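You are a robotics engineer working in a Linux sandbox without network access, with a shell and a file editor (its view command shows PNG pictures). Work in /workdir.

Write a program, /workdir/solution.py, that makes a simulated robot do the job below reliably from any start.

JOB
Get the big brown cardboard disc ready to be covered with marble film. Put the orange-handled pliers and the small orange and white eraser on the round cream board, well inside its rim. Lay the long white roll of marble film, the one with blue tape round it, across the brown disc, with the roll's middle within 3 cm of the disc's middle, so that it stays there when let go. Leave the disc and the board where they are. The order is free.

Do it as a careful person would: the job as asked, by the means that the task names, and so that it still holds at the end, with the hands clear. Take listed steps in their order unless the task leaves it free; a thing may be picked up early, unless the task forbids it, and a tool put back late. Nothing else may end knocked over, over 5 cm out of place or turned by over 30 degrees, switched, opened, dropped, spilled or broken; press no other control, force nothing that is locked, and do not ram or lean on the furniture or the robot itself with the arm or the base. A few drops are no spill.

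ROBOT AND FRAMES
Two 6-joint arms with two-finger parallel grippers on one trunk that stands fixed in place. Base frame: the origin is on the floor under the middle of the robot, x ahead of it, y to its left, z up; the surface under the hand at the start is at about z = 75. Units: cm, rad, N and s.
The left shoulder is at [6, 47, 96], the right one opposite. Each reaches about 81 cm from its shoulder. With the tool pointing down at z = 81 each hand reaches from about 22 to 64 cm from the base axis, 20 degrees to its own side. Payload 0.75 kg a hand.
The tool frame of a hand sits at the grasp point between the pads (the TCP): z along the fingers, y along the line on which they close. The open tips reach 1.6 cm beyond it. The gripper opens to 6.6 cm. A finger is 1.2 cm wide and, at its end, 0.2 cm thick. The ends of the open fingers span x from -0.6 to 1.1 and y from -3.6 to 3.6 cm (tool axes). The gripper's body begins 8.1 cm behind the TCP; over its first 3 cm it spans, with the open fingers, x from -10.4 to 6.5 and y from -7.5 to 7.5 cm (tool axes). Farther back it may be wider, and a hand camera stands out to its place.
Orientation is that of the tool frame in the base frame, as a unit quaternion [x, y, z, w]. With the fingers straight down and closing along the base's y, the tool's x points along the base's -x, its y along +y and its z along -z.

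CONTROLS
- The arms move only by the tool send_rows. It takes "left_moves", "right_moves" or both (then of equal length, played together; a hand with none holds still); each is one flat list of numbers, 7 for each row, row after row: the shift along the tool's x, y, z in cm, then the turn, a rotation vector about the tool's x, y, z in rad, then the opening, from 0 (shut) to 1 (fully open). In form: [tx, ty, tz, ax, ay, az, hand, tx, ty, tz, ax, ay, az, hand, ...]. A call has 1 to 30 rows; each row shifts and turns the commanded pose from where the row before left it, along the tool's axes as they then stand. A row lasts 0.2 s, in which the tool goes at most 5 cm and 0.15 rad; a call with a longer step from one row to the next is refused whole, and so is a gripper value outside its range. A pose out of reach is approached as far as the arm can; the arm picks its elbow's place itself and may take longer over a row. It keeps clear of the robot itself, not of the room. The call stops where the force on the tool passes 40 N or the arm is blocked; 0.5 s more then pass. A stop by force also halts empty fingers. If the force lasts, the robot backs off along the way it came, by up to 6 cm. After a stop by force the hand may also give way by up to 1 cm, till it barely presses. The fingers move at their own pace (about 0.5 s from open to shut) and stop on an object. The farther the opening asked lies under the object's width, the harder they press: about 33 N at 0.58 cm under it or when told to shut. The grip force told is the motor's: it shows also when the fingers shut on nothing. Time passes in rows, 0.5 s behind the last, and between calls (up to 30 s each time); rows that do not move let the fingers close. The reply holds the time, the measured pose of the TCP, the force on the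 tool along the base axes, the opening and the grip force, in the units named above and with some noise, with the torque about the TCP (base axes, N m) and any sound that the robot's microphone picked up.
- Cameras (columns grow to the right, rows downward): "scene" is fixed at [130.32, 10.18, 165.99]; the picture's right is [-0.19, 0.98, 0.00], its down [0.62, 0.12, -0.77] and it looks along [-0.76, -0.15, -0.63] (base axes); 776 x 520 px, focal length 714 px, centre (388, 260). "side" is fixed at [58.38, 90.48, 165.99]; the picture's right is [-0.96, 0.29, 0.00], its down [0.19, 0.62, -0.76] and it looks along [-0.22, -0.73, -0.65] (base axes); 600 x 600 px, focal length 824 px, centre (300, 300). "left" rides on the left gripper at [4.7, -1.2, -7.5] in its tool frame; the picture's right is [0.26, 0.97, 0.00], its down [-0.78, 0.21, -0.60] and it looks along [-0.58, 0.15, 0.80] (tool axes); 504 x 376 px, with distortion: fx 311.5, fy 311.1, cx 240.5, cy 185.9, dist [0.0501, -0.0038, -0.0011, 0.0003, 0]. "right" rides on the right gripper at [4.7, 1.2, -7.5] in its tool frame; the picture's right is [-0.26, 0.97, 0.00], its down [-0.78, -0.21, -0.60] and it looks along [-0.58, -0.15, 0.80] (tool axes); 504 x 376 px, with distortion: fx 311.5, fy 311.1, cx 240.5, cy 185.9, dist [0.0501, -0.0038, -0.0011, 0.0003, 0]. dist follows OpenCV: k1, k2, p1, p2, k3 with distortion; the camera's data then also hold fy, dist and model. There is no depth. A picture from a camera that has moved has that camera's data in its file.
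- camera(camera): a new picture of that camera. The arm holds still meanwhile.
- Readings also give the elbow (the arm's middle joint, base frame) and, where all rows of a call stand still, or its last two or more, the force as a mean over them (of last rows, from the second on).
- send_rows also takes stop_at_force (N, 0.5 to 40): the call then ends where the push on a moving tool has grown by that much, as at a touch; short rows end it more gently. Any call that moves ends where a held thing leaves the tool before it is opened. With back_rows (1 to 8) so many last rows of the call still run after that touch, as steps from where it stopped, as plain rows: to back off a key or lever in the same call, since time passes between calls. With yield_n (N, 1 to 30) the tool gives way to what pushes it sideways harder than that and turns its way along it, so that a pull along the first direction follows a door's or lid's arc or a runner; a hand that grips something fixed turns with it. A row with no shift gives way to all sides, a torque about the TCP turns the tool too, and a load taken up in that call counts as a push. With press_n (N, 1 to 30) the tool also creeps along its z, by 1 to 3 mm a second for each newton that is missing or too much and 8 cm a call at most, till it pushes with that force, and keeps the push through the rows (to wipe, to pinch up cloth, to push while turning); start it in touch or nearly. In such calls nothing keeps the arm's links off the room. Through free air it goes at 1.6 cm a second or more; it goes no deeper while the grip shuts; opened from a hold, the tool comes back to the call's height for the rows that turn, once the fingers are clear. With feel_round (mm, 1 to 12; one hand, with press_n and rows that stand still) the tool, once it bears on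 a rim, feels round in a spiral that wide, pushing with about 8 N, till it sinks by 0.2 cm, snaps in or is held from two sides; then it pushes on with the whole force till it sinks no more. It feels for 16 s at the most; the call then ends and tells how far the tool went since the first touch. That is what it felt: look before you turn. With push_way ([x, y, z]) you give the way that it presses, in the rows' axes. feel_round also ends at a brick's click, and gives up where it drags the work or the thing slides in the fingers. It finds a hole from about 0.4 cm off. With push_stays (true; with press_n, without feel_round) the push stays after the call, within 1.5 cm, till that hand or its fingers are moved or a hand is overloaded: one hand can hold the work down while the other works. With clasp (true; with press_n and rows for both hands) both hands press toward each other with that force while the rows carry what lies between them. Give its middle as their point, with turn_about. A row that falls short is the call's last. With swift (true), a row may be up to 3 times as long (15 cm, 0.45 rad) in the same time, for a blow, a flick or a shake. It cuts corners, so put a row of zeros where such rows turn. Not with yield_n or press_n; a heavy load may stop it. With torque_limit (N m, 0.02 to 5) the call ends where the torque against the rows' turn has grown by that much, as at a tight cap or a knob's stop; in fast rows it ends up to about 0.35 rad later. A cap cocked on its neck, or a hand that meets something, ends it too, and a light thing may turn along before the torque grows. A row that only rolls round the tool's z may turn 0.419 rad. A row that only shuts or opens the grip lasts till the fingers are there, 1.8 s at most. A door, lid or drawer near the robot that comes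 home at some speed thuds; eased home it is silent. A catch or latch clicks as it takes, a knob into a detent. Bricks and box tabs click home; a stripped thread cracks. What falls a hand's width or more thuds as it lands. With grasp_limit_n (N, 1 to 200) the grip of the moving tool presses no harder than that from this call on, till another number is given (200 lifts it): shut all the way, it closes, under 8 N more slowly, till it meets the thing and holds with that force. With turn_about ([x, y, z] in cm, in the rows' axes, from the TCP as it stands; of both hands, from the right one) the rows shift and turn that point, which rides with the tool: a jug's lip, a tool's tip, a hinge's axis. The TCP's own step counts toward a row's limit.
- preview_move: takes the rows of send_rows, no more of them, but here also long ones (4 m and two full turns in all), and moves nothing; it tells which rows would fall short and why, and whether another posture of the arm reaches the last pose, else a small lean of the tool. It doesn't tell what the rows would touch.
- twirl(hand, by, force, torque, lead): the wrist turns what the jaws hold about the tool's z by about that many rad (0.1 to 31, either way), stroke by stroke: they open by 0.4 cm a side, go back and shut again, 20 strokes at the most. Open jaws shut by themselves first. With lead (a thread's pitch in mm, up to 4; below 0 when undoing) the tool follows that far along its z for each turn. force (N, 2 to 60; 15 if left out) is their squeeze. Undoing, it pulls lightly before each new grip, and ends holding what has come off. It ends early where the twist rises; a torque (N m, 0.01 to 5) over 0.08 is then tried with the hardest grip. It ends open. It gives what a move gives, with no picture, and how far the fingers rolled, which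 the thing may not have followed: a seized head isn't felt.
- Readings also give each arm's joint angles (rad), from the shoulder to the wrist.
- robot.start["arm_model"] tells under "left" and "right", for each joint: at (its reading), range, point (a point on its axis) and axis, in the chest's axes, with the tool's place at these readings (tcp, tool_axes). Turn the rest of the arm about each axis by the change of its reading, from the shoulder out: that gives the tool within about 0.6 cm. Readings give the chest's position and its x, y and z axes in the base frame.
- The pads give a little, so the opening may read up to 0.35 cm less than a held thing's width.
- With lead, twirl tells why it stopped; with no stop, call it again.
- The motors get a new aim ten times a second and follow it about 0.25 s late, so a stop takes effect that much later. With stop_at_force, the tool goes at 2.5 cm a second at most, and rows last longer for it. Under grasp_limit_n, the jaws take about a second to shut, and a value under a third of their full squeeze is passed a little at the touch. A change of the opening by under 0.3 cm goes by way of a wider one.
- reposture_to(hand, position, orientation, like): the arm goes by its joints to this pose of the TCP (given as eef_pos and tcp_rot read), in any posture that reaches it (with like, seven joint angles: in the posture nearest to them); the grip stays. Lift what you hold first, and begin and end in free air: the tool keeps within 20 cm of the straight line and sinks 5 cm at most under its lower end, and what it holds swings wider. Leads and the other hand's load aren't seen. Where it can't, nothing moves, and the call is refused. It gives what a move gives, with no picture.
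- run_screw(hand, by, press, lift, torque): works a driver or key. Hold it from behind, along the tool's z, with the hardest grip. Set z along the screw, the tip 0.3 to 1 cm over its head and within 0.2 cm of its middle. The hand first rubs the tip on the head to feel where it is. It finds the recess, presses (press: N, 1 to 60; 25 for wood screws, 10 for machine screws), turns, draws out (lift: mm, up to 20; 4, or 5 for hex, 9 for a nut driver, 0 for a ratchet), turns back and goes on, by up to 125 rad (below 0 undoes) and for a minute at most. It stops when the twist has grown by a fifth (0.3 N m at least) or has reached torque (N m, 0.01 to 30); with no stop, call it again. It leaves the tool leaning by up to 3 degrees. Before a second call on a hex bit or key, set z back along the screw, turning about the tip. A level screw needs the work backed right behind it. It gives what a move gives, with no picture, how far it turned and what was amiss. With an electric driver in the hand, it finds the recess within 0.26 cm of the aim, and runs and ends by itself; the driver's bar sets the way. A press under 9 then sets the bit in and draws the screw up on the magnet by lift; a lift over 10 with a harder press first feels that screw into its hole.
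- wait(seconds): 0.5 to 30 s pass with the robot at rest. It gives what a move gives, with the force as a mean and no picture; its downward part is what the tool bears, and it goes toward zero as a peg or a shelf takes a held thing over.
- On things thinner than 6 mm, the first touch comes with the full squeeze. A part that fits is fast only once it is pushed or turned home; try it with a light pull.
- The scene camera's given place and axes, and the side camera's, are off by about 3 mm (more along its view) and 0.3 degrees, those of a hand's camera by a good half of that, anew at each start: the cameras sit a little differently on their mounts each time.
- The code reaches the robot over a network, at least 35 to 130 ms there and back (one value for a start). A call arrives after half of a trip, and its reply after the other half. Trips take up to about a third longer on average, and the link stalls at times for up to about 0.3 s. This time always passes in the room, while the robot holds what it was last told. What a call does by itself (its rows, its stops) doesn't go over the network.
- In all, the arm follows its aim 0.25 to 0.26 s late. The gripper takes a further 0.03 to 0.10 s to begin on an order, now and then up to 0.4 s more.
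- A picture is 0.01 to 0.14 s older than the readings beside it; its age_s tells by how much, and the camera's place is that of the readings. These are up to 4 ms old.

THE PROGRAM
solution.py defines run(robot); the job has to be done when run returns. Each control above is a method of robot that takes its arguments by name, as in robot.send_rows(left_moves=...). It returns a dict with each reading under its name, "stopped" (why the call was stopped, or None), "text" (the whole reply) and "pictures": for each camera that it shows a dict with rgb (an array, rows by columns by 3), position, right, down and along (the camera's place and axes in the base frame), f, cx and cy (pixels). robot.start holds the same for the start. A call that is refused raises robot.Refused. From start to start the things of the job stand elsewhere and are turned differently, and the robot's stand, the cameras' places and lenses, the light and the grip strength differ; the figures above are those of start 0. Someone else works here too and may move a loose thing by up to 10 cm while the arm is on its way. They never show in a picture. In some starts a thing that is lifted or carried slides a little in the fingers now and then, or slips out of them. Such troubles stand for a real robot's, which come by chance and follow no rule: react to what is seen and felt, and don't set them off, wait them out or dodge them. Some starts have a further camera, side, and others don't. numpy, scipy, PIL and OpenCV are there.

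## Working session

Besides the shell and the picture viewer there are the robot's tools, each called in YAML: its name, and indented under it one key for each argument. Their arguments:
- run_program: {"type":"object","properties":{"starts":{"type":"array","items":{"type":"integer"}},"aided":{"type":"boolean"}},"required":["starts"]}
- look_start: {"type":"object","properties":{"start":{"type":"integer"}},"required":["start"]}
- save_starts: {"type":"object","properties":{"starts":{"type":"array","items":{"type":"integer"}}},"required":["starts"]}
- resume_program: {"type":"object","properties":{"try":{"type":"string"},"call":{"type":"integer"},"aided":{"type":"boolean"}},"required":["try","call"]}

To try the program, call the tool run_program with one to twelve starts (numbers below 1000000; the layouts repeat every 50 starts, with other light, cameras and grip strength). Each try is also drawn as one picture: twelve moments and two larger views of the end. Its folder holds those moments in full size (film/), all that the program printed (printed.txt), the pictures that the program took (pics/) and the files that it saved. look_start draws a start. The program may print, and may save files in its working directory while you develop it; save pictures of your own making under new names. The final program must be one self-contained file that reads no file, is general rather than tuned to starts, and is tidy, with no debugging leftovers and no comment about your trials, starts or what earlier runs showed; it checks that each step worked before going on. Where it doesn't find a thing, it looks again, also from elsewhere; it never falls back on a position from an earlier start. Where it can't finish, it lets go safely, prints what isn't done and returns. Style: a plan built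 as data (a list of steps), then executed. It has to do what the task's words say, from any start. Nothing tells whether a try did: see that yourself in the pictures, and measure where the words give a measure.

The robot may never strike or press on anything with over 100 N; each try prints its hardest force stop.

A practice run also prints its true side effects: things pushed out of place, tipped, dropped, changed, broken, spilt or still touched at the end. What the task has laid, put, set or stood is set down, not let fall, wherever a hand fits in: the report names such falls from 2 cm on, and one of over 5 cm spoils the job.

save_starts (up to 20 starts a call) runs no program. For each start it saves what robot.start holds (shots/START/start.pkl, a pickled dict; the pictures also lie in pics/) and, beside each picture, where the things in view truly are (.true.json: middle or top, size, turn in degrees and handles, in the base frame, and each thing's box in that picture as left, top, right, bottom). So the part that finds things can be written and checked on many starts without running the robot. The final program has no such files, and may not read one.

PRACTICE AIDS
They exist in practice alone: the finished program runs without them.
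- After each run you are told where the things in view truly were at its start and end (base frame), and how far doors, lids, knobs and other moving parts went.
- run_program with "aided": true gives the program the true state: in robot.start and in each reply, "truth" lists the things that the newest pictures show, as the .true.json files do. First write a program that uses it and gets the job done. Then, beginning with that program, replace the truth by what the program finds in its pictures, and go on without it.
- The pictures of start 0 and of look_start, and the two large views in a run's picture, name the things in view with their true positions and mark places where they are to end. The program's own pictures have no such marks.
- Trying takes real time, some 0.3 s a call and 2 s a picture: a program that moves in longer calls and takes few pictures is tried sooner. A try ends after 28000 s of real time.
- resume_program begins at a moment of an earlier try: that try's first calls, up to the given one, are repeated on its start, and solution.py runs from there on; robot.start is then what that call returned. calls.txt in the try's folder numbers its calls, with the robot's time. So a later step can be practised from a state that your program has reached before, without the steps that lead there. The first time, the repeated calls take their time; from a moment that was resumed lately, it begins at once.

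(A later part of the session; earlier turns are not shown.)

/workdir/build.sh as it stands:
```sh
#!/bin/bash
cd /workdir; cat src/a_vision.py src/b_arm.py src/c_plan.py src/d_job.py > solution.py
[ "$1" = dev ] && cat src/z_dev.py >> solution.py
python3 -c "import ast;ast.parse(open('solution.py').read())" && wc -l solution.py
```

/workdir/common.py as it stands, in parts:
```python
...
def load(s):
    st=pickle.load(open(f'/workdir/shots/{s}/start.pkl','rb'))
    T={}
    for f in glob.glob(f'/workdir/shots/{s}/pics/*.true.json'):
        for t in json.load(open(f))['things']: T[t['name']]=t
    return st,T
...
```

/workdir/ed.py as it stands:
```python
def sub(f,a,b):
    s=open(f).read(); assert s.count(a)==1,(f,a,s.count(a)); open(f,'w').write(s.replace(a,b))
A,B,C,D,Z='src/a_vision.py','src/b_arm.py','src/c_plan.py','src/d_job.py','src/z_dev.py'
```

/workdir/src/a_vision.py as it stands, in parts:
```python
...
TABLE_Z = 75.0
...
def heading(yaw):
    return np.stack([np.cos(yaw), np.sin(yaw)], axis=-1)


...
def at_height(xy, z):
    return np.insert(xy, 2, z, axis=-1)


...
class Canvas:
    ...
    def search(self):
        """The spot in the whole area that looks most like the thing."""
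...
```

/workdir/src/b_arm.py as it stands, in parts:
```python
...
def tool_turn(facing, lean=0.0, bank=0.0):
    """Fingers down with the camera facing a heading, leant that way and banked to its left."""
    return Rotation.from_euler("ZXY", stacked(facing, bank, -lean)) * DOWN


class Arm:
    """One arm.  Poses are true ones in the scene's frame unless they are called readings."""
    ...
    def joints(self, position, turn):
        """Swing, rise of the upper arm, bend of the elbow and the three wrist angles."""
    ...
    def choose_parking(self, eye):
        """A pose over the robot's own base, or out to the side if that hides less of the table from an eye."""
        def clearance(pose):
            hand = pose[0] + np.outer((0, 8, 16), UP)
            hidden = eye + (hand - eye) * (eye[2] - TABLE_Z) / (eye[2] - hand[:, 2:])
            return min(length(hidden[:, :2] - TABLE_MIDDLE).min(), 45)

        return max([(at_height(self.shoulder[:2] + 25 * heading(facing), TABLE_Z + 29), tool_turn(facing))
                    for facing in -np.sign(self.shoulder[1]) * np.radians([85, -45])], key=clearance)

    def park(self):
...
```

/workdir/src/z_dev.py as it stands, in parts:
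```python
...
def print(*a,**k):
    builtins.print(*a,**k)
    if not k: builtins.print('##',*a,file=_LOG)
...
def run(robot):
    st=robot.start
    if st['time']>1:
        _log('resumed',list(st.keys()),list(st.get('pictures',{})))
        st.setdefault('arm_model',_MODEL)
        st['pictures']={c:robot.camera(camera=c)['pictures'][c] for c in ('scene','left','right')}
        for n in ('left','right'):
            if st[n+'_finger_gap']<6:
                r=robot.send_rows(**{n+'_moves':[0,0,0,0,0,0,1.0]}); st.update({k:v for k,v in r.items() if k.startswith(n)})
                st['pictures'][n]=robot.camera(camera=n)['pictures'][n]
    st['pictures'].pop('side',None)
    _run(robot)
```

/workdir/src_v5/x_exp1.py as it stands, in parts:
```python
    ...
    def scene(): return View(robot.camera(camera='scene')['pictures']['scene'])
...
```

View /workdir/pics/wall.png

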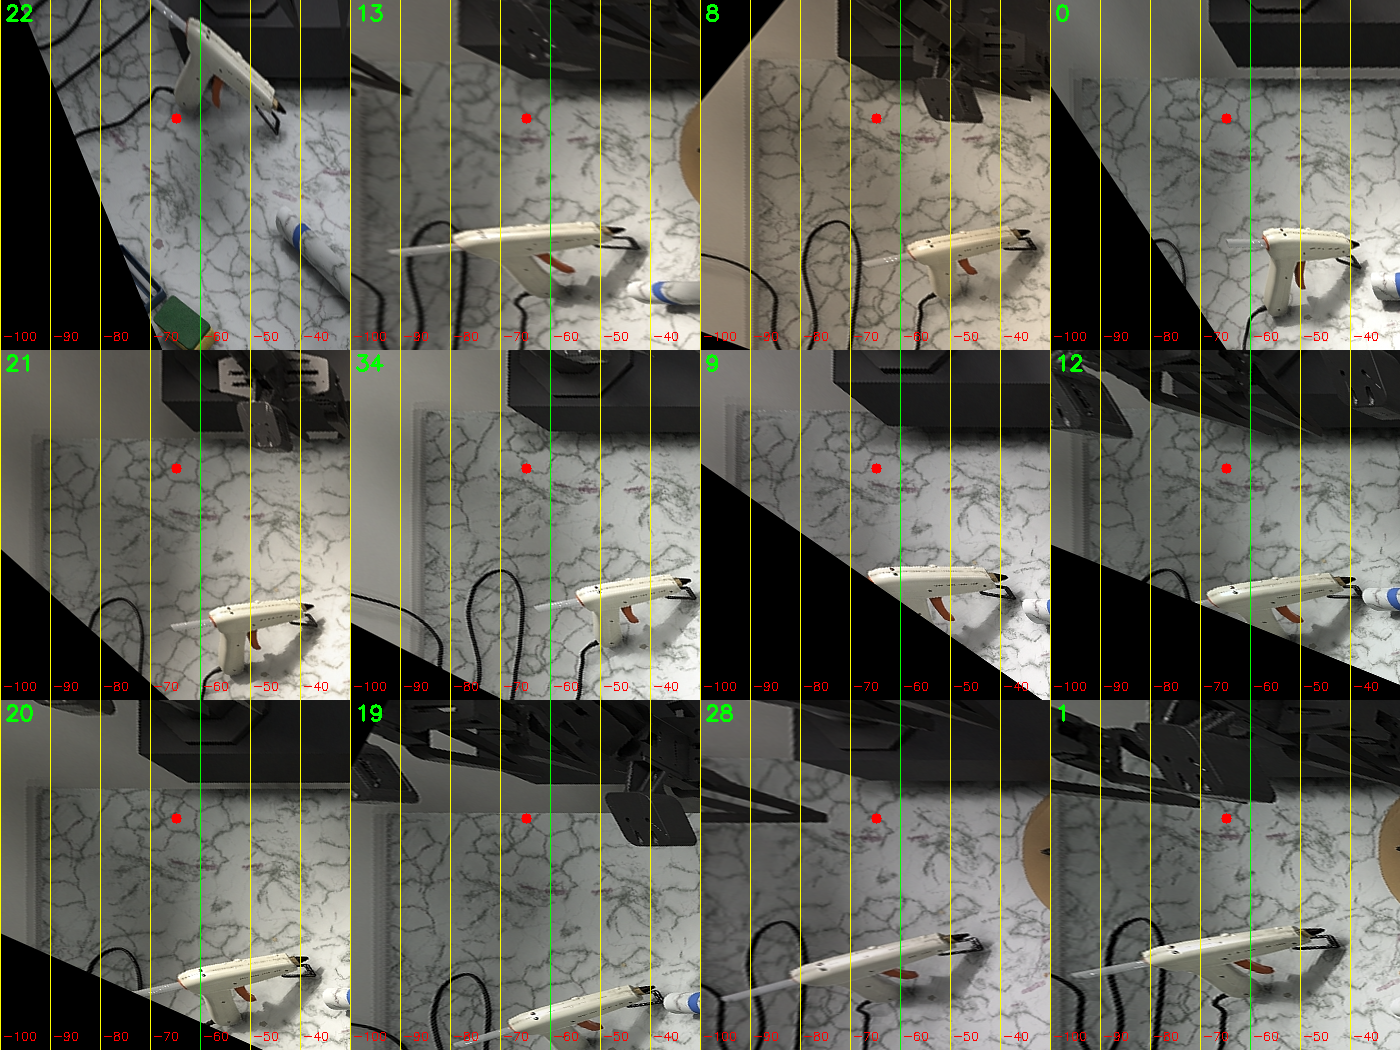

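```bash
cd /workdir && python3 - <<'E'
from ed import *
sub(B,'np.radians([85, -45])','np.radians([85, -30])')
E
./build.sh dev
```

```text
1372 solution.py
```

run_program:
  starts: [102,61,120,121,123,124,125,126]

```text
start 102: the program ran to its end; ended at 321 s after 227 calls; force stops 0; side effects: none; picture: runs/023_start102/film.png
truly, at the start (base frame, cm): eraser middle [35.3, -15.5, 75.9], turned -90.0 degrees; cream board top [27.1, 15.5, 75.2], turned -88.0 degrees; pliers middle [30.1, -20.0, 76.0], turned -90.0 degrees; taped marble film roll middle [58.0, -4.5, 77.1], turned -90.0 degrees; brown cardboard disc top [31.0, -20.0, 75.3], turned -90.0 degrees; cream board disc middle [27.1, 13.4, 75.1], turned -88.0 degrees; pliers handle middle [32.5, -17.9, 76.0], turned to -0.0 degrees (shut 0.0, open 22.0); cardboard disc middle [31.0, -20.0, 75.2], turned -90.0 degrees; plain cardboard petal middle [45.4, 27.5, 75.1], turned -76.0 degrees; mirror piece middle [42.0, 35.9, 75.5], turned -1.0 degrees; mirror piece middle [44.9, 36.2, 75.5], turned 34.0 degrees; mirror piece middle [47.2, 35.9, 75.5], turned 29.0 degrees; glue gun stand middle [49.3, -44.3, 76.6], turned to -0.0 degrees (shut 0.0, open 135.0); mirror piece middle [42.3, 38.0, 75.5], turned -7.0 degrees; plain cardboard petal middle [59.4, 27.8, 75.1], turned -98.0 degrees; mirror piece middle [47.1, 38.0, 75.5], turned 82.0 degrees
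truly, at the end (base frame, cm): eraser middle [22.7, 14.4, 75.7], turned -121.0 degrees; cream board top [27.2, 15.4, 75.2], turned -88.0 degrees; pliers middle [28.9, 12.9, 75.9], turned -106.0 degrees; taped marble film roll middle [31.4, -20.0, 77.4], turned -110.0 degrees; brown cardboard disc top [31.1, -20.0, 75.3], turned -90.0 degrees; glue gun middle [53.1, -50.4, 77.8], turned 124.0 degrees; cream board disc middle [27.2, 13.3, 75.1], turned -88.0 degrees; pliers handle middle [31.8, 14.1, 75.8], turned to 0.0 degrees (shut 0.0, open 22.0); glue gun stand middle [49.3, -44.3, 76.6], turned to -0.0 degrees (shut 0.0, open 135.0); socket switch middle [45.2, -95.8, 92.0], turned to 0.0 degrees (shut 0.0, open 16.0); glue gun plug middle [54.0, -95.7, 92.0], turned 180.0 degrees
truly, parts that move: pliers handle turns from 0 (shut) to 22 (open) degrees: -0 at the start, -0 to -0 on the way, 0 at the end; glue gun stand turns from 0 (shut) to 135 (open) degrees: -0 at the start, -0 to -0 on the way, -0 at the end; glue gun switch slides from 0 (shut) to 9 (open) mm: -0 at the start, -0 to -0 on the way, -0 at the end; glue gun trigger turns from 0 (shut) to 16 (open) degrees: -0 at the start, -0 to -0 on the way, -0 at the end; socket switch turns from 0 (shut) to 16 (open) degrees: 0 at the start, 0 to 0 on the way, 0 at the end
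pliers onto the cream board: right hand, from (31.1, -20.2) at 91 deg to (30.7, 11.8) at 75 deg
eraser onto the cream board: right hand, from (35.4, -14.5) at 93 deg to (34.6, 5.5) at 73 deg
eraser onto the cream board: left hand, from (34.1, 5.8) at 73 deg to (23.0, 15.7) at 60 deg
film roll onto the brown disc: right hand, from (57.6, -4.5) at 90 deg to (31.2, -20.0) at 64 deg
Looking again, because the right arm was stopped: stopped in row 28 (right hand): the held thing left the tool; the commanded pose is now the measured one.
film roll onto the brown disc: right hand, from (43.3, -3.5) at 70 deg to (31.1, -20.1) at 68 deg
All steps are done.

start 61: the program ran to its end; ended at 280 s after 199 calls; force stops 0; side effects: none; picture: runs/023_start61/film.png
truly, at the start (base frame, cm): eraser middle [40.3, -5.5, 75.9], turned -90.0 degrees; cream board top [30.6, 23.1, 75.2], turned -180.0 degrees; pliers middle [35.1, -10.0, 76.0], turned -90.0 degrees; taped marble film roll middle [59.5, 4.8, 77.1], turned -90.0 degrees; brown cardboard disc top [36.0, -10.0, 75.3], turned -90.0 degrees; pliers handle middle [37.5, -7.9, 76.0], turned to -0.0 degrees (shut 0.0, open 22.0); cardboard disc middle [36.0, -10.0, 75.2], turned -90.0 degrees; cream board disc middle [28.5, 23.2, 75.1], turned -180.0 degrees; glue gun stand middle [54.3, -34.3, 76.6], turned to -0.0 degrees (shut 0.0, open 135.0); plain cardboard petal middle [50.4, 37.5, 75.1], turned -76.0 degrees; glue gun switch middle [57.5, -42.8, 83.9], slid to -0.0 (shut 0.0, open 0.9); glue gun middle [58.1, -40.4, 77.8], turned 124.0 degrees; mirror piece middle [47.0, 45.9, 75.5], turned -1.0 degrees; mirror piece middle [49.9, 46.2, 75.5], turned 34.0 degrees; mirror piece middle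 [47.3, 48.0, 75.5], turned -7.0 degrees; mirror piece middle [45.6, 50.0, 75.5], turned -44.0 degrees
truly, at the end (base frame, cm): eraser middle [23.6, 21.3, 75.7], turned -106.0 degrees; cream board top [30.6, 23.1, 75.2], turned -180.0 degrees; pliers middle [30.5, 22.2, 75.9], turned -88.0 degrees; taped marble film roll middle [35.5, -10.2, 77.4], turned -92.0 degrees; brown cardboard disc top [36.1, -10.2, 75.3], turned -90.0 degrees; cream board disc middle [28.5, 23.1, 75.1], turned -180.0 degrees; pliers handle middle [32.8, 24.3, 75.8], turned to 0.0 degrees (shut 0.0, open 22.0); socket switch middle [50.2, -85.8, 92.0], turned to 0.0 degrees (shut 0.0, open 16.0); loaded glue stick middle [60.3, -43.7, 86.8], turned 124.0 degrees; glue gun middle [58.1, -40.4, 77.8], turned 124.0 degrees; glue gun plug middle [59.0, -85.7, 92.0], turned 180.0 degrees; glue gun trigger middle [58.9, -41.6, 79.4], turned to -0.0 degrees (shut 0.0, open 16.0)
truly, parts that move: pliers handle turns from 0 (shut) to 22 (open) degrees: -0 at the start, -0 to -0 on the way, 0 at the end; glue gun stand turns from 0 (shut) to 135 (open) degrees: -0 at the start, -0 to -0 on the way, -0 at the end; glue gun switch slides from 0 (shut) to 9 (open) mm: -0 at the start, -0 to -0 on the way, -0 at the end; glue gun trigger turns from 0 (shut) to 16 (open) degrees: -0 at the start, -0 to -0 on the way, -0 at the end; socket switch turns from 0 (shut) to 16 (open) degrees: 0 at the start, 0 to 0 on the way, 0 at the end
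pliers onto the cream board: left hand, from (36.2, -10.7) at 90 deg to (31.4, 21.9) at 90 deg
eraser onto the cream board: left hand, from (40.5, -5.0) at 90 deg to (24.0, 21.9) at 75 deg
film roll onto the brown disc: left hand, from (59.6, 4.3) at 90 deg to (52.3, 3.3) at 100 deg
film roll onto the brown disc: left hand, from (52.2, 2.7) at 100 deg to (36.3, -10.8) at 88 deg
All steps are done.

start 120: the program ran to its end; ended at 267 s after 194 calls; force stops 0; side effects: none; picture: runs/023_start120/film.png
truly, at the start (base frame, cm): eraser middle [40.3, -10.5, 75.9], turned -90.0 degrees; cream board top [30.5, 19.8, 75.2], turned -80.0 degrees; pliers middle [35.1, -15.0, 76.0], turned -90.0 degrees; taped marble film roll middle [60.0, -9.3, 77.1], turned -90.0 degrees; brown cardboard disc top [36.0, -15.0, 75.3], turned -90.0 degrees; pliers handle middle [37.5, -12.9, 76.0], turned to -0.0 degrees (shut 0.0, open 22.0); cardboard disc middle [36.0, -15.0, 75.2], turned -90.0 degrees; cream board disc middle [30.9, 17.7, 75.1], turned -80.0 degrees; glue gun stand middle [54.3, -39.3, 76.6], turned to -0.0 degrees (shut 0.0, open 135.0); glue gun switch middle [57.5, -47.8, 83.9], slid to -0.0 (shut 0.0, open 0.9); glue gun middle [58.1, -45.4, 77.8], turned 124.0 degrees; loaded glue stick middle [60.3, -48.7, 86.8], turned 124.0 degrees; glue gun trigger middle [58.9, -46.6, 79.4], turned to -0.0 degrees (shut 0.0, open 16.0); plain cardboard petal middle [50.4, 32.5, 75.1], turned -76.0 degrees; mirror piece middle [47.0, 40.9, 75.5], turned -1.0 degrees; mirror piece middle [49.9, 41.2, 75.5], turned 34.0 degrees
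truly, at the end (base frame, cm): eraser middle [27.4, 13.5, 75.7], turned -105.0 degrees; cream board top [30.5, 19.7, 75.2], turned -80.0 degrees; pliers middle [33.0, 17.5, 75.9], turned -90.0 degrees; taped marble film roll middle [36.5, -14.4, 77.4], turned -105.0 degrees; brown cardboard disc top [35.9, -15.0, 75.3], turned -90.0 degrees; cream board disc middle [30.8, 17.7, 75.1], turned -80.0 degrees; pliers handle middle [35.4, 19.5, 75.8], turned to 0.0 degrees (shut 0.0, open 22.0); cardboard disc middle [35.9, -14.9, 75.2], turned -90.0 degrees
truly, parts that move: pliers handle turns from 0 (shut) to 22 (open) degrees: -0 at the start, -0 to -0 on the way, 0 at the end; glue gun stand turns from 0 (shut) to 135 (open) degrees: -0 at the start, -0 to -0 on the way, -0 at the end; glue gun switch slides from 0 (shut) to 9 (open) mm: -0 at the start, -0 to -0 on the way, -0 at the end; glue gun trigger turns from 0 (shut) to 16 (open) degrees: -0 at the start, -0 to -0 on the way, -0 at the end
pliers onto the cream board: right hand, from (36.0, -14.8) at 91 deg to (32.9, 3.2) at 91 deg
pliers onto the cream board: left hand, from (33.7, 3.1) at 93 deg to (33.6, 17.9) at 90 deg
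eraser onto the cream board: right hand, from (40.3, -9.0) at 90 deg to (27.1, 15.1) at 75 deg
film roll onto the brown disc: right hand, from (59.9, -8.9) at 90 deg to (36.0, -14.5) at 76 deg
All steps are done.

start 121: the program ran to its end; ended at 367 s after 294 calls; force stops 0; side effects: none; picture: runs/023_start121/film.png
truly, at the start (base frame, cm): eraser middle [40.3, -10.5, 75.9], turned -90.0 degrees; cream board top [34.0, 21.0, 75.2], turned -90.0 degrees; pliers middle [35.1, -15.0, 76.0], turned -90.0 degrees; taped marble film roll middle [59.8, -5.0, 77.1], turned -90.0 degrees; brown cardboard disc top [36.0, -15.0, 75.3], turned -90.0 degrees; pliers handle middle [37.5, -12.9, 76.0], turned to -0.0 degrees (shut 0.0, open 22.0); cardboard disc middle [36.0, -15.0, 75.2], turned -90.0 degrees; cream board disc middle [33.9, 18.9, 75.1], turned -90.0 degrees
truly, at the end (base frame, cm): eraser middle [29.2, 17.4, 75.7], turned -90.0 degrees; cream board top [34.1, 21.0, 75.2], turned -90.0 degrees; pliers middle [35.6, 19.1, 75.9], turned -88.0 degrees; taped marble film roll middle [36.7, -14.3, 77.4], turned -109.0 degrees; brown cardboard disc top [35.9, -15.1, 75.3], turned -90.0 degrees; cream board disc middle [34.0, 18.9, 75.1], turned -90.0 degrees; cardboard disc middle [35.9, -15.0, 75.2], turned -90.0 degrees; pliers handle middle [38.0, 21.2, 75.8], turned to 0.0 degrees (shut 0.0, open 22.0)
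truly, parts that move: pliers handle turns from 0 (shut) to 22 (open) degrees: -0 at the start, -0 to -0 on the way, 0 at the end; glue gun stand turns from 0 (shut) to 135 (open) degrees: -0 at the start, -0 to -0 on the way, -0 at the end
pliers onto the cream board: right hand, from (35.6, -15.9) at 91 deg to (33.6, 2.1) at 91 deg
pliers onto the cream board: left hand, from (33.9, 1.4) at 92 deg to (36.4, 18.1) at 90 deg
eraser onto the cream board: right hand, from (39.8, -10.1) at 91 deg to (31.5, 7.9) at 91 deg
eraser onto the cream board: left hand, from (32.3, 7.3) at 91 deg to (29.0, 18.0) at 90 deg
film roll onto the brown disc: right hand, from (59.4, -5.6) at 90 deg to (55.6, -9.7) at 80 deg
film roll onto the brown disc: right hand, from (56.6, -9.4) at 79 deg to (35.6, -15.7) at 72 deg
All steps are done.

start 123: the program ran to its end; ended at 275 s after 198 calls; force stops 0; side effects: none; picture: runs/023_start123/film.png
truly, at the start (base frame, cm): eraser middle [40.3, -10.5, 75.9], turned -90.0 degrees; cream board top [34.3, 17.4, 75.2], turned -89.0 degrees; pliers middle [35.1, -15.0, 76.0], turned -90.0 degrees; taped marble film roll middle [62.4, 5.4, 77.1], turned -90.0 degrees; brown cardboard disc top [36.0, -15.0, 75.3], turned -90.0 degrees; pliers handle middle [37.5, -12.9, 76.0], turned to -0.0 degrees (shut 0.0, open 22.0); cardboard disc middle [36.0, -15.0, 75.2], turned -90.0 degrees; cream board disc middle [34.2, 15.3, 75.1], turned -89.0 degrees; glue gun stand middle [54.3, -39.3, 76.6], turned to -0.0 degrees (shut 0.0, open 135.0); glue gun middle [58.1, -45.4, 77.8], turned 124.0 degrees; plain cardboard petal middle [50.4, 32.5, 75.1], turned -76.0 degrees; loaded glue stick middle [60.3, -48.7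, 86.8], turned 124.0 degrees; glue gun trigger middle [58.9, -46.6, 79.4], turned to -0.0 degrees (shut 0.0, open 16.0); mirror piece middle [47.0, 40.9, 75.5], turned -1.0 degrees; mirror piece middle [49.9, 41.2, 75.5], turned 34.0 degrees; mirror piece middle [47.3, 43.0, 75.5], turned -7.0 degrees
truly, at the end (base frame, cm): eraser middle [36.2, 11.2, 75.7], turned -107.0 degrees; cream board top [34.3, 17.4, 75.2], turned -89.0 degrees; pliers middle [29.4, 15.4, 75.9], turned -94.0 degrees; taped marble film roll middle [35.0, -14.4, 77.4], turned -105.0 degrees; brown cardboard disc top [36.1, -14.8, 75.3], turned -90.0 degrees; pliers handle middle [31.9, 17.2, 75.8], turned to 0.0 degrees (shut 0.0, open 22.0); cream board disc middle [34.2, 15.3, 75.1], turned -89.0 degrees; cardboard disc middle [36.1, -14.8, 75.2], turned -90.0 degrees
truly, parts that move: pliers handle turns from 0 (shut) to 22 (open) degrees: -0 at the start, -0 to -0 on the way, 0 at the end; glue gun stand turns from 0 (shut) to 135 (open) degrees: -0 at the start, -0 to -0 on the way, -0 at the end; glue gun trigger turns from 0 (shut) to 16 (open) degrees: -0 at the start, -0 to -0 on the way, -0 at the end
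pliers onto the cream board: right hand, from (35.6, -15.5) at 90 deg to (29.7, 14.0) at 90 deg
eraser onto the cream board: right hand, from (40.0, -9.6) at 92 deg to (36.6, 11.5) at 75 deg
film roll onto the brown disc: left hand, from (62.3, 5.4) at 90 deg to (53.7, -7.1) at 90 deg
film roll onto the brown disc: right hand, from (54.5, -7.6) at 90 deg to (35.5, -15.1) at 72 deg
All steps are done.

start 124: the program ran to its end; ended at 192 s after 147 calls; force stops 0; side effects: none; picture: runs/023_start124/film.png
truly, at the start (base frame, cm): eraser middle [35.3, -15.5, 75.9], turned -90.0 degrees; cream board top [34.7, 11.5, 75.2], turned 176.0 degrees; pliers middle [30.1, -20.0, 76.0], turned -90.0 degrees; taped marble film roll middle [51.4, -15.1, 77.1], turned -90.0 degrees; brown cardboard disc top [31.0, -20.0, 75.3], turned -90.0 degrees; cream board disc middle [32.6, 11.7, 75.1], turned 176.0 degrees; pliers handle middle [32.5, -17.9, 76.0], turned to -0.0 degrees (shut 0.0, open 22.0); cardboard disc middle [31.0, -20.0, 75.2], turned -90.0 degrees; glue gun stand middle [49.3, -44.3, 76.6], turned to -0.0 degrees (shut 0.0, open 135.0); plain cardboard petal middle [45.4, 27.5, 75.1], turned -76.0 degrees; loaded glue stick middle [55.3, -53.7, 86.8], turned 124.0 degrees; glue gun middle [53.1, -50.4, 77.8], turned 124.0 degrees; glue gun trigger middle [53.9, -51.6, 79.4], turned to -0.0 degrees (shut 0.0, open 16.0); mirror piece middle [42.0, 35.9, 75.5], turned -1.0 degrees; plain cardboard petal middle [59.4, 27.8, 75.1], turned -98.0 degrees
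truly, at the end (base frame, cm): eraser middle [36.0, 9.5, 75.7], turned -107.0 degrees; cream board top [34.7, 11.5, 75.2], turned 176.0 degrees; pliers middle [27.7, 10.2, 75.9], turned -91.0 degrees; taped marble film roll middle [31.6, -19.4, 77.4], turned -106.0 degrees; brown cardboard disc top [31.0, -20.0, 75.3], turned -90.0 degrees; cardboard disc middle [31.0, -20.0, 75.2], turned -90.0 degrees; pliers handle middle [30.1, 12.2, 75.8], turned to 0.0 degrees (shut 0.0, open 22.0); cream board disc middle [32.6, 11.7, 75.1], turned 176.0 degrees
truly, parts that move: pliers handle turns from 0 (shut) to 22 (open) degrees: -0 at the start, -0 to -0 on the way, 0 at the end; glue gun stand turns from 0 (shut) to 135 (open) degrees: -0 at the start, -0 to -0 on the way, -0 at the end; glue gun trigger turns from 0 (shut) to 16 (open) degrees: -0 at the start, -0 to -0 on the way, -0 at the end
pliers onto the cream board: right hand, from (30.8, -20.7) at 91 deg to (29.3, 10.0) at 90 deg
eraser onto the cream board: right hand, from (35.1, -14.7) at 93 deg to (36.3, 9.7) at 75 deg
film roll onto the brown disc: right hand, from (51.4, -15.3) at 90 deg to (31.0, -20.0) at 72 deg
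All steps are done.

start 125: the program ran to its end; ended at 202 s after 141 calls; force stops 0; side effects: none; picture: runs/023_start125/film.png
truly, at the start (base frame, cm): eraser middle [40.3, -15.5, 75.9], turned -90.0 degrees; cream board top [34.0, 16.0, 75.2], turned -90.0 degrees; pliers middle [35.1, -20.0, 76.0], turned -90.0 degrees; taped marble film roll middle [58.0, -7.0, 77.1], turned -90.0 degrees; brown cardboard disc top [36.0, -20.0, 75.3], turned -90.0 degrees; pliers handle middle [37.5, -17.9, 76.0], turned to -0.0 degrees (shut 0.0, open 22.0); cardboard disc middle [36.0, -20.0, 75.2], turned -90.0 degrees; cream board disc middle [33.9, 13.9, 75.1], turned -90.0 degrees; glue gun stand middle [54.3, -44.2, 76.6], turned to -0.0 degrees (shut 0.0, open 135.0); glue gun middle [58.1, -50.4, 77.8], turned 124.0 degrees; loaded glue stick middle [60.3, -53.7, 86.8], turned 124.0 degrees; plain cardboard petal middle [50.3, 27.5, 75.1], turned -76.0 degrees; mirror piece middle [47.0, 35.9, 75.5], turned -1.0 degrees; mirror piece middle [49.9, 36.2, 75.5], turned 34.0 degrees; mirror piece middle [47.3, 38.0, 75.5], turned -7.0 degrees; mirror piece middle [45.6, 40.1, 75.5], turned -44.0 degrees
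truly, at the end (base frame, cm): eraser middle [37.4, 9.8, 75.7], turned -105.0 degrees; cream board top [34.0, 16.0, 75.2], turned -90.0 degrees; pliers middle [29.1, 12.5, 75.9], turned -91.0 degrees; taped marble film roll middle [37.0, -18.8, 77.4], turned -106.0 degrees; brown cardboard disc top [36.1, -19.9, 75.3], turned -90.0 degrees; pliers handle middle [31.5, 14.5, 75.8], turned to 0.0 degrees (shut 0.0, open 22.0); cream board disc middle [34.0, 13.9, 75.1], turned -90.0 degrees; cardboard disc middle [36.1, -19.8, 75.2], turned -90.0 degrees
truly, parts that move: pliers handle turns from 0 (shut) to 22 (open) degrees: -0 at the start, -0 to -0 on the way, 0 at the end; glue gun stand turns from 0 (shut) to 135 (open) degrees: -0 at the start, -0 to -0 on the way, -0 at the end
pliers onto the cream board: right hand, from (36.5, -20.3) at 92 deg to (30.4, 12.5) at 90 deg
eraser onto the cream board: right hand, from (40.6, -14.4) at 93 deg to (38.0, 11.1) at 75 deg
film roll onto the brown disc: right hand, from (58.3, -7.0) at 90 deg to (36.6, -19.7) at 72 deg
All steps are done.

start 126: the program ran to its end; ended at 266 s after 196 calls; force stops 0; side effects: none; picture: runs/023_start126/film.png
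truly, at the start (base frame, cm): eraser middle [40.3, -15.5, 75.9], turned -90.0 degrees; cream board top [26.3, 12.8, 75.2], turned 0.0 degrees; pliers middle [35.1, -20.0, 76.0], turned -90.0 degrees; taped marble film roll middle [59.5, -3.0, 77.1], turned -90.0 degrees; brown cardboard disc top [36.0, -20.0, 75.3], turned -90.0 degrees; pliers handle middle [37.5, -17.9, 76.0], turned to -0.0 degrees (shut 0.0, open 22.0); cardboard disc middle [36.0, -20.0, 75.2], turned -90.0 degrees; cream board disc middle [28.4, 12.7, 75.1], turned 0.0 degrees; glue gun stand middle [54.3, -44.2, 76.6], turned to -0.0 degrees (shut 0.0, open 135.0); glue gun middle [58.1, -50.4, 77.8], turned 124.0 degrees; loaded glue stick middle [60.3, -53.7, 86.8], turned 124.0 degrees; glue gun trigger middle [58.9, -51.6, 79.4], turned to -0.0 degrees (shut 0.0, open 16.0); plain cardboard petal middle [50.3, 27.5, 75.1], turned -76.0 degrees
truly, at the end (base frame, cm): eraser middle [32.7, 9.5, 75.7], turned -92.0 degrees; cream board top [26.3, 12.8, 75.2], turned 0.0 degrees; pliers middle [24.3, 11.4, 75.9], turned -93.0 degrees; taped marble film roll middle [36.3, -19.8, 77.4], turned -93.0 degrees; brown cardboard disc top [36.0, -20.0, 75.3], turned -90.0 degrees; pliers handle middle [26.8, 13.3, 75.8], turned to 0.0 degrees (shut 0.0, open 22.0); cream board disc middle [28.4, 12.8, 75.1], turned 0.0 degrees; cardboard disc middle [36.0, -20.0, 75.2], turned -90.0 degrees
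truly, parts that move: pliers handle turns from 0 (shut) to 22 (open) degrees: -0 at the start, -0 to -0 on the way, 0 at the end; glue gun stand turns from 0 (shut) to 135 (open) degrees: -0 at the start, -0 to -0 on the way, -0 at the end; glue gun trigger turns from 0 (shut) to 16 (open) degrees: -0 at the start, -0 to -0 on the way, -0 at the end
pliers onto the cream board: right hand, from (36.2, -20.4) at 91 deg to (25.1, 11.4) at 90 deg
eraser onto the cream board: right hand, from (40.4, -14.5) at 91 deg to (32.7, 11.1) at 90 deg
film roll onto the brown disc: right hand, from (59.7, -3.1) at 90 deg to (56.3, -10.0) at 90 deg
film roll onto the brown disc: right hand, from (56.5, -9.9) at 91 deg to (36.2, -20.1) at 88 deg
All steps are done.
```

View /workdir/runs/023_start102/film.png

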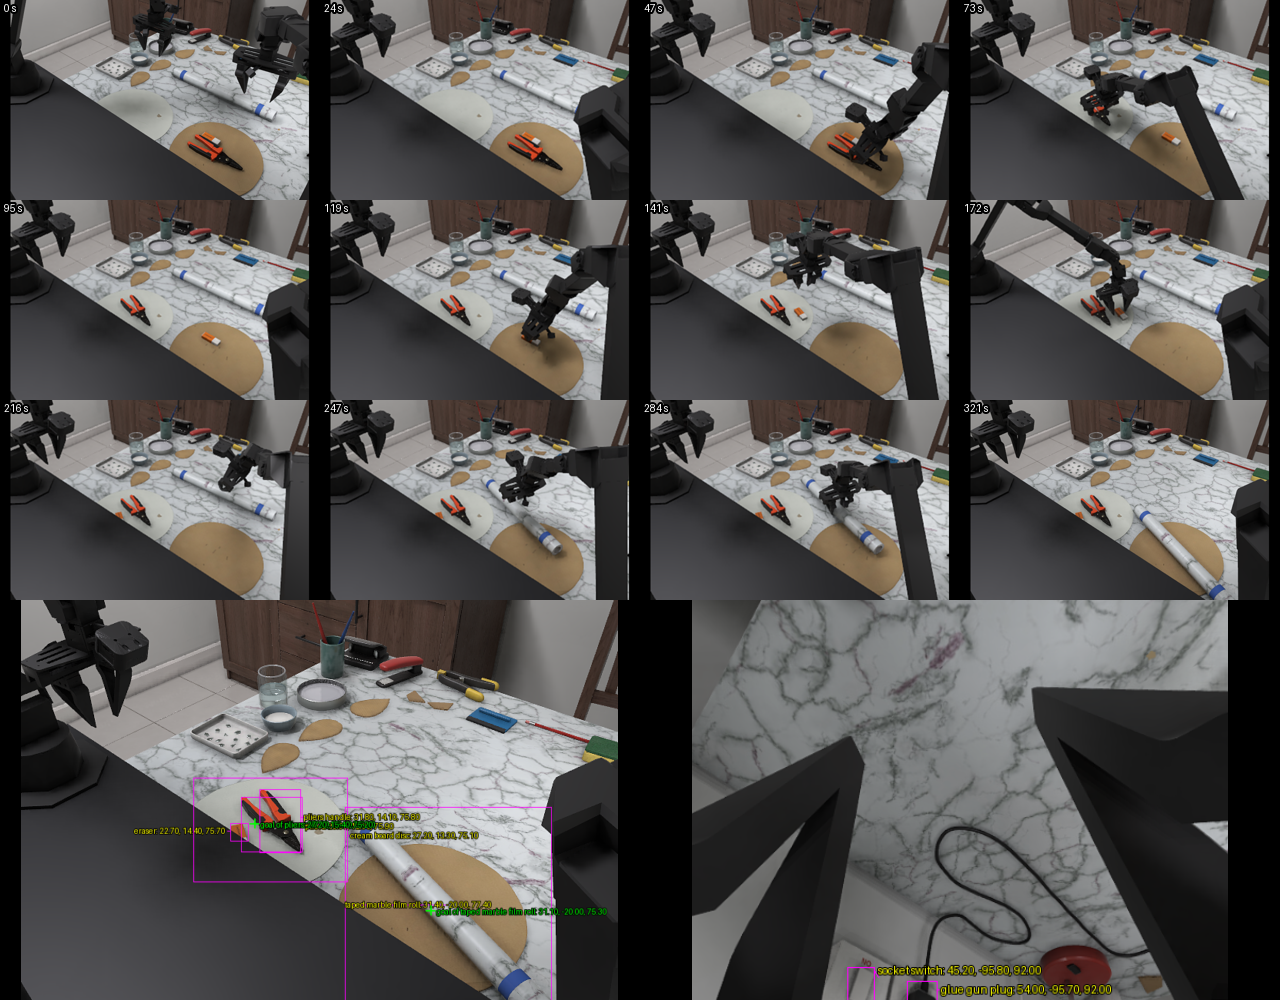

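```bash
cd /workdir && grep -E "survey|plan|carried|NO FIX" runs/023_start102/log.txt; python3 -c "
import cv2,numpy as np
a=cv2.imread('runs/023_start102/hazard1.png');b=cv2.imread('runs/023_start61/hazard1.png')
cv2.imwrite('pics/h102.png',cv2.resize(np.hstack([a,b]),None,fx=1.4,fy=1.4,interpolation=cv2.INTER_NEAREST))"
```

```text
  NO FIX
survey pliers (31.1, -20.2) at 91 deg m0.96 | eraser (35.6, -14.5) at 86 deg m0.86 | film ro (57.7, -4.4) at 91 deg m0.87 | brown d (31.0, -20.0) at 0 deg m0.94 | cream b (26.7, 13.1) at 0 deg m0.91
plan right along -0.2 flip 0 lean 25 bank 0 lift 3.7 (31.1, -20.2) at 91 deg (30.9, -4.2) at 83 deg (30.7, 11.8) at 75 deg
  carried err [-0.11 -0.11 -0.28] [-10.4 -24.1   0.6] 5.96
survey pliers (29.3, 12.2) at 73 deg m0.97 | eraser (35.4, -14.5) at 93 deg m0.97 | brown d (31.1, -20.0) at 0 deg m0.95 | cream b (26.6, 13.1) at 0 deg m0.90 | film ro (57.8, -4.6) at 91 deg m0.86
plan right along 0.0 flip 0 lean 18 bank 0 lift 2.7 (35.4, -14.5) at 93 deg (35.0, -4.5) at 83 deg (34.6, 5.5) at 73 deg
  carried err [-0.05  0.09 -0.11] [-10.7 -18.2   2.4] 2.09
survey pliers (29.3, 12.1) at 74 deg m0.96 | eraser (34.1, 5.8) at 73 deg m0.97 | film ro (57.7, -4.5) at 91 deg m0.85 | brown d (31.3, -20.0) at 0 deg m0.96 | cream b (26.8, 13.0) at 0 deg m0.90
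plan left along 0.0 flip 180 lean 10 bank 0 lift 3.7 (34.1, 5.8) at 73 deg (22.6, 4.0) at 73 deg (23.0, 15.7) at 60 deg
  carried err [-0.07 -0.2   0.27] [  6.4 -10.1  -8. ] 2.1
survey pliers (29.3, 12.1) at 74 deg m0.97 | eraser (22.9, 14.8) at 62 deg m0.96 | film ro (57.6, -4.5) at 90 deg m0.85 | brown d (31.2, -20.0) at 0 deg m0.96 | cream b (26.7, 13.0) at 0 deg m0.89
plan right along 0.0 flip 0 lean 29 bank 15 lift 2.7 (57.6, -4.5) at 90 deg (39.9, -4.5) at 64 deg (31.2, -20.0) at 64 deg
survey pliers (29.4, 12.1) at 74 deg m0.97 | eraser (23.0, 14.8) at 64 deg m0.95 | film ro (43.3, -3.5) at 70 deg m0.77 | brown d (31.1, -20.1) at 0 deg m0.96 | cream b (26.8, 13.0) at 0 deg m0.90
plan right along 0.0 flip 0 lean 10 bank 0 lift 2.7 (43.3, -3.5) at 70 deg (34.0, -9.4) at 69 deg (31.1, -20.1) at 68 deg
  carried err [0.01 0.15 0.15] [ 9.7 10.8 -9.9] 3.91
survey pliers (29.4, 12.1) at 73 deg m0.97 | eraser (23.0, 14.8) at 63 deg m0.97 | film ro (31.7, -19.8) at 70 deg m0.82 | brown d (31.2, -19.8) at 0 deg m0.96 | cream b (26.7, 13.1) at 0 deg m0.89
survey pliers (29.3, 12.0) at 73 deg m0.97 | eraser (23.0, 14.8) at 63 deg m0.96 | film ro (31.8, -19.8) at 71 deg m0.83 | brown d (31.3, -19.9) at 0 deg m0.96 | cream b (26.8, 13.0) at 0 deg m0.89
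```

View /workdir/pics/h102.png

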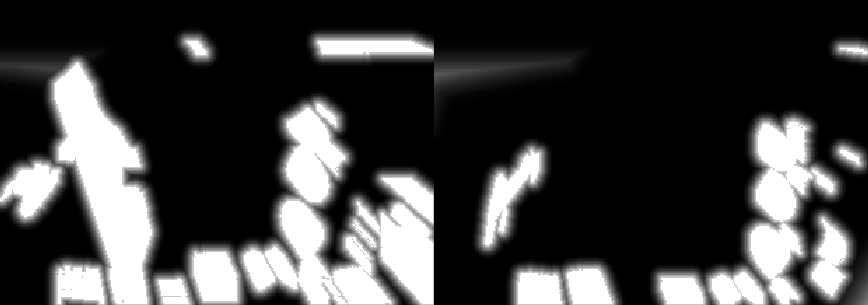

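```bash
cd /workdir && python3 - <<'E'
from ed import *
sub(B,'''        return max([(at_height(self.shoulder[:2] + 25 * heading(facing), TABLE_Z + 29), tool_turn(facing))
                    for facing in -np.sign(self.shoulder[1]) * np.radians([85, -30])], key=clearance)
''','''        facings = -np.sign(self.shoulder[1]) * np.radians([85, -28])
        return max([(at_height(self.shoulder[:2] + reach * heading(facing), TABLE_Z + 29), tool_turn(facing))
                    for reach, facing in zip((25, 36), facings)], key=clearance)
''')
sub(Z,'''    st['pictures'].pop('side',None)
''','''    if int(st['left_eef_pos'][0]*100)%2: st['pictures'].pop('side',None)
''')
E
./build.sh dev
python3 - <<'E'
import glob,json,re,numpy as np
exec(''.join(open('/workdir/src/'+f).read() for f in ('a_vision.py','b_arm.py')))
import sys; sys.path.insert(0,'/workdir')
from common import load
class Rb: pass
rb=Rb(); rb.start=load(0)[0]; arms=[Arm(rb,'left'),Arm(rb,'right')]
seen={}
for f in glob.glob('/workdir/runs/*/pics/000_scene.json')+glob.glob('/workdir/shots/*/pics/*scene.json'):
    m=re.search(r'start(\d+)|shots/(\d+)',f); s=int(m.group(1) or m.group(2))
    c=json.load(open(f))
    if 'position' in c: seen[s]=np.array(c['position'])
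for s,e in sorted(seen.items()):
    p=[a.choose_parking(e)[0] for a in arms]
    if max(abs(q[1]) for q in p)>40: print(s,e,p,[np.round(a.joints(*a.choose_parking(e)),2) for a in arms])
E
```

```text
1373 solution.py
61 [  2.18 -33.59 157.43] [array([  8.18889357,  22.09513255, 104.        ]), array([ 37.79611334, -63.90097626, 104.        ])] [array([-1.48,  1.73,  1.81, -0.  ,  1.5 ,  0.  ]), array([-0.49,  1.37,  1.44, -0.  ,  1.5 ,  0.  ])]
102 [-21.9  -43.84 141.88] [array([  8.18889357,  22.09513255, 104.        ]), array([ 37.79611334, -63.90097626, 104.        ])] [array([-1.48,  1.73,  1.81, -0.  ,  1.5 ,  0.  ]), array([-0.49,  1.37,  1.44, -0.  ,  1.5 ,  0.  ])]
```

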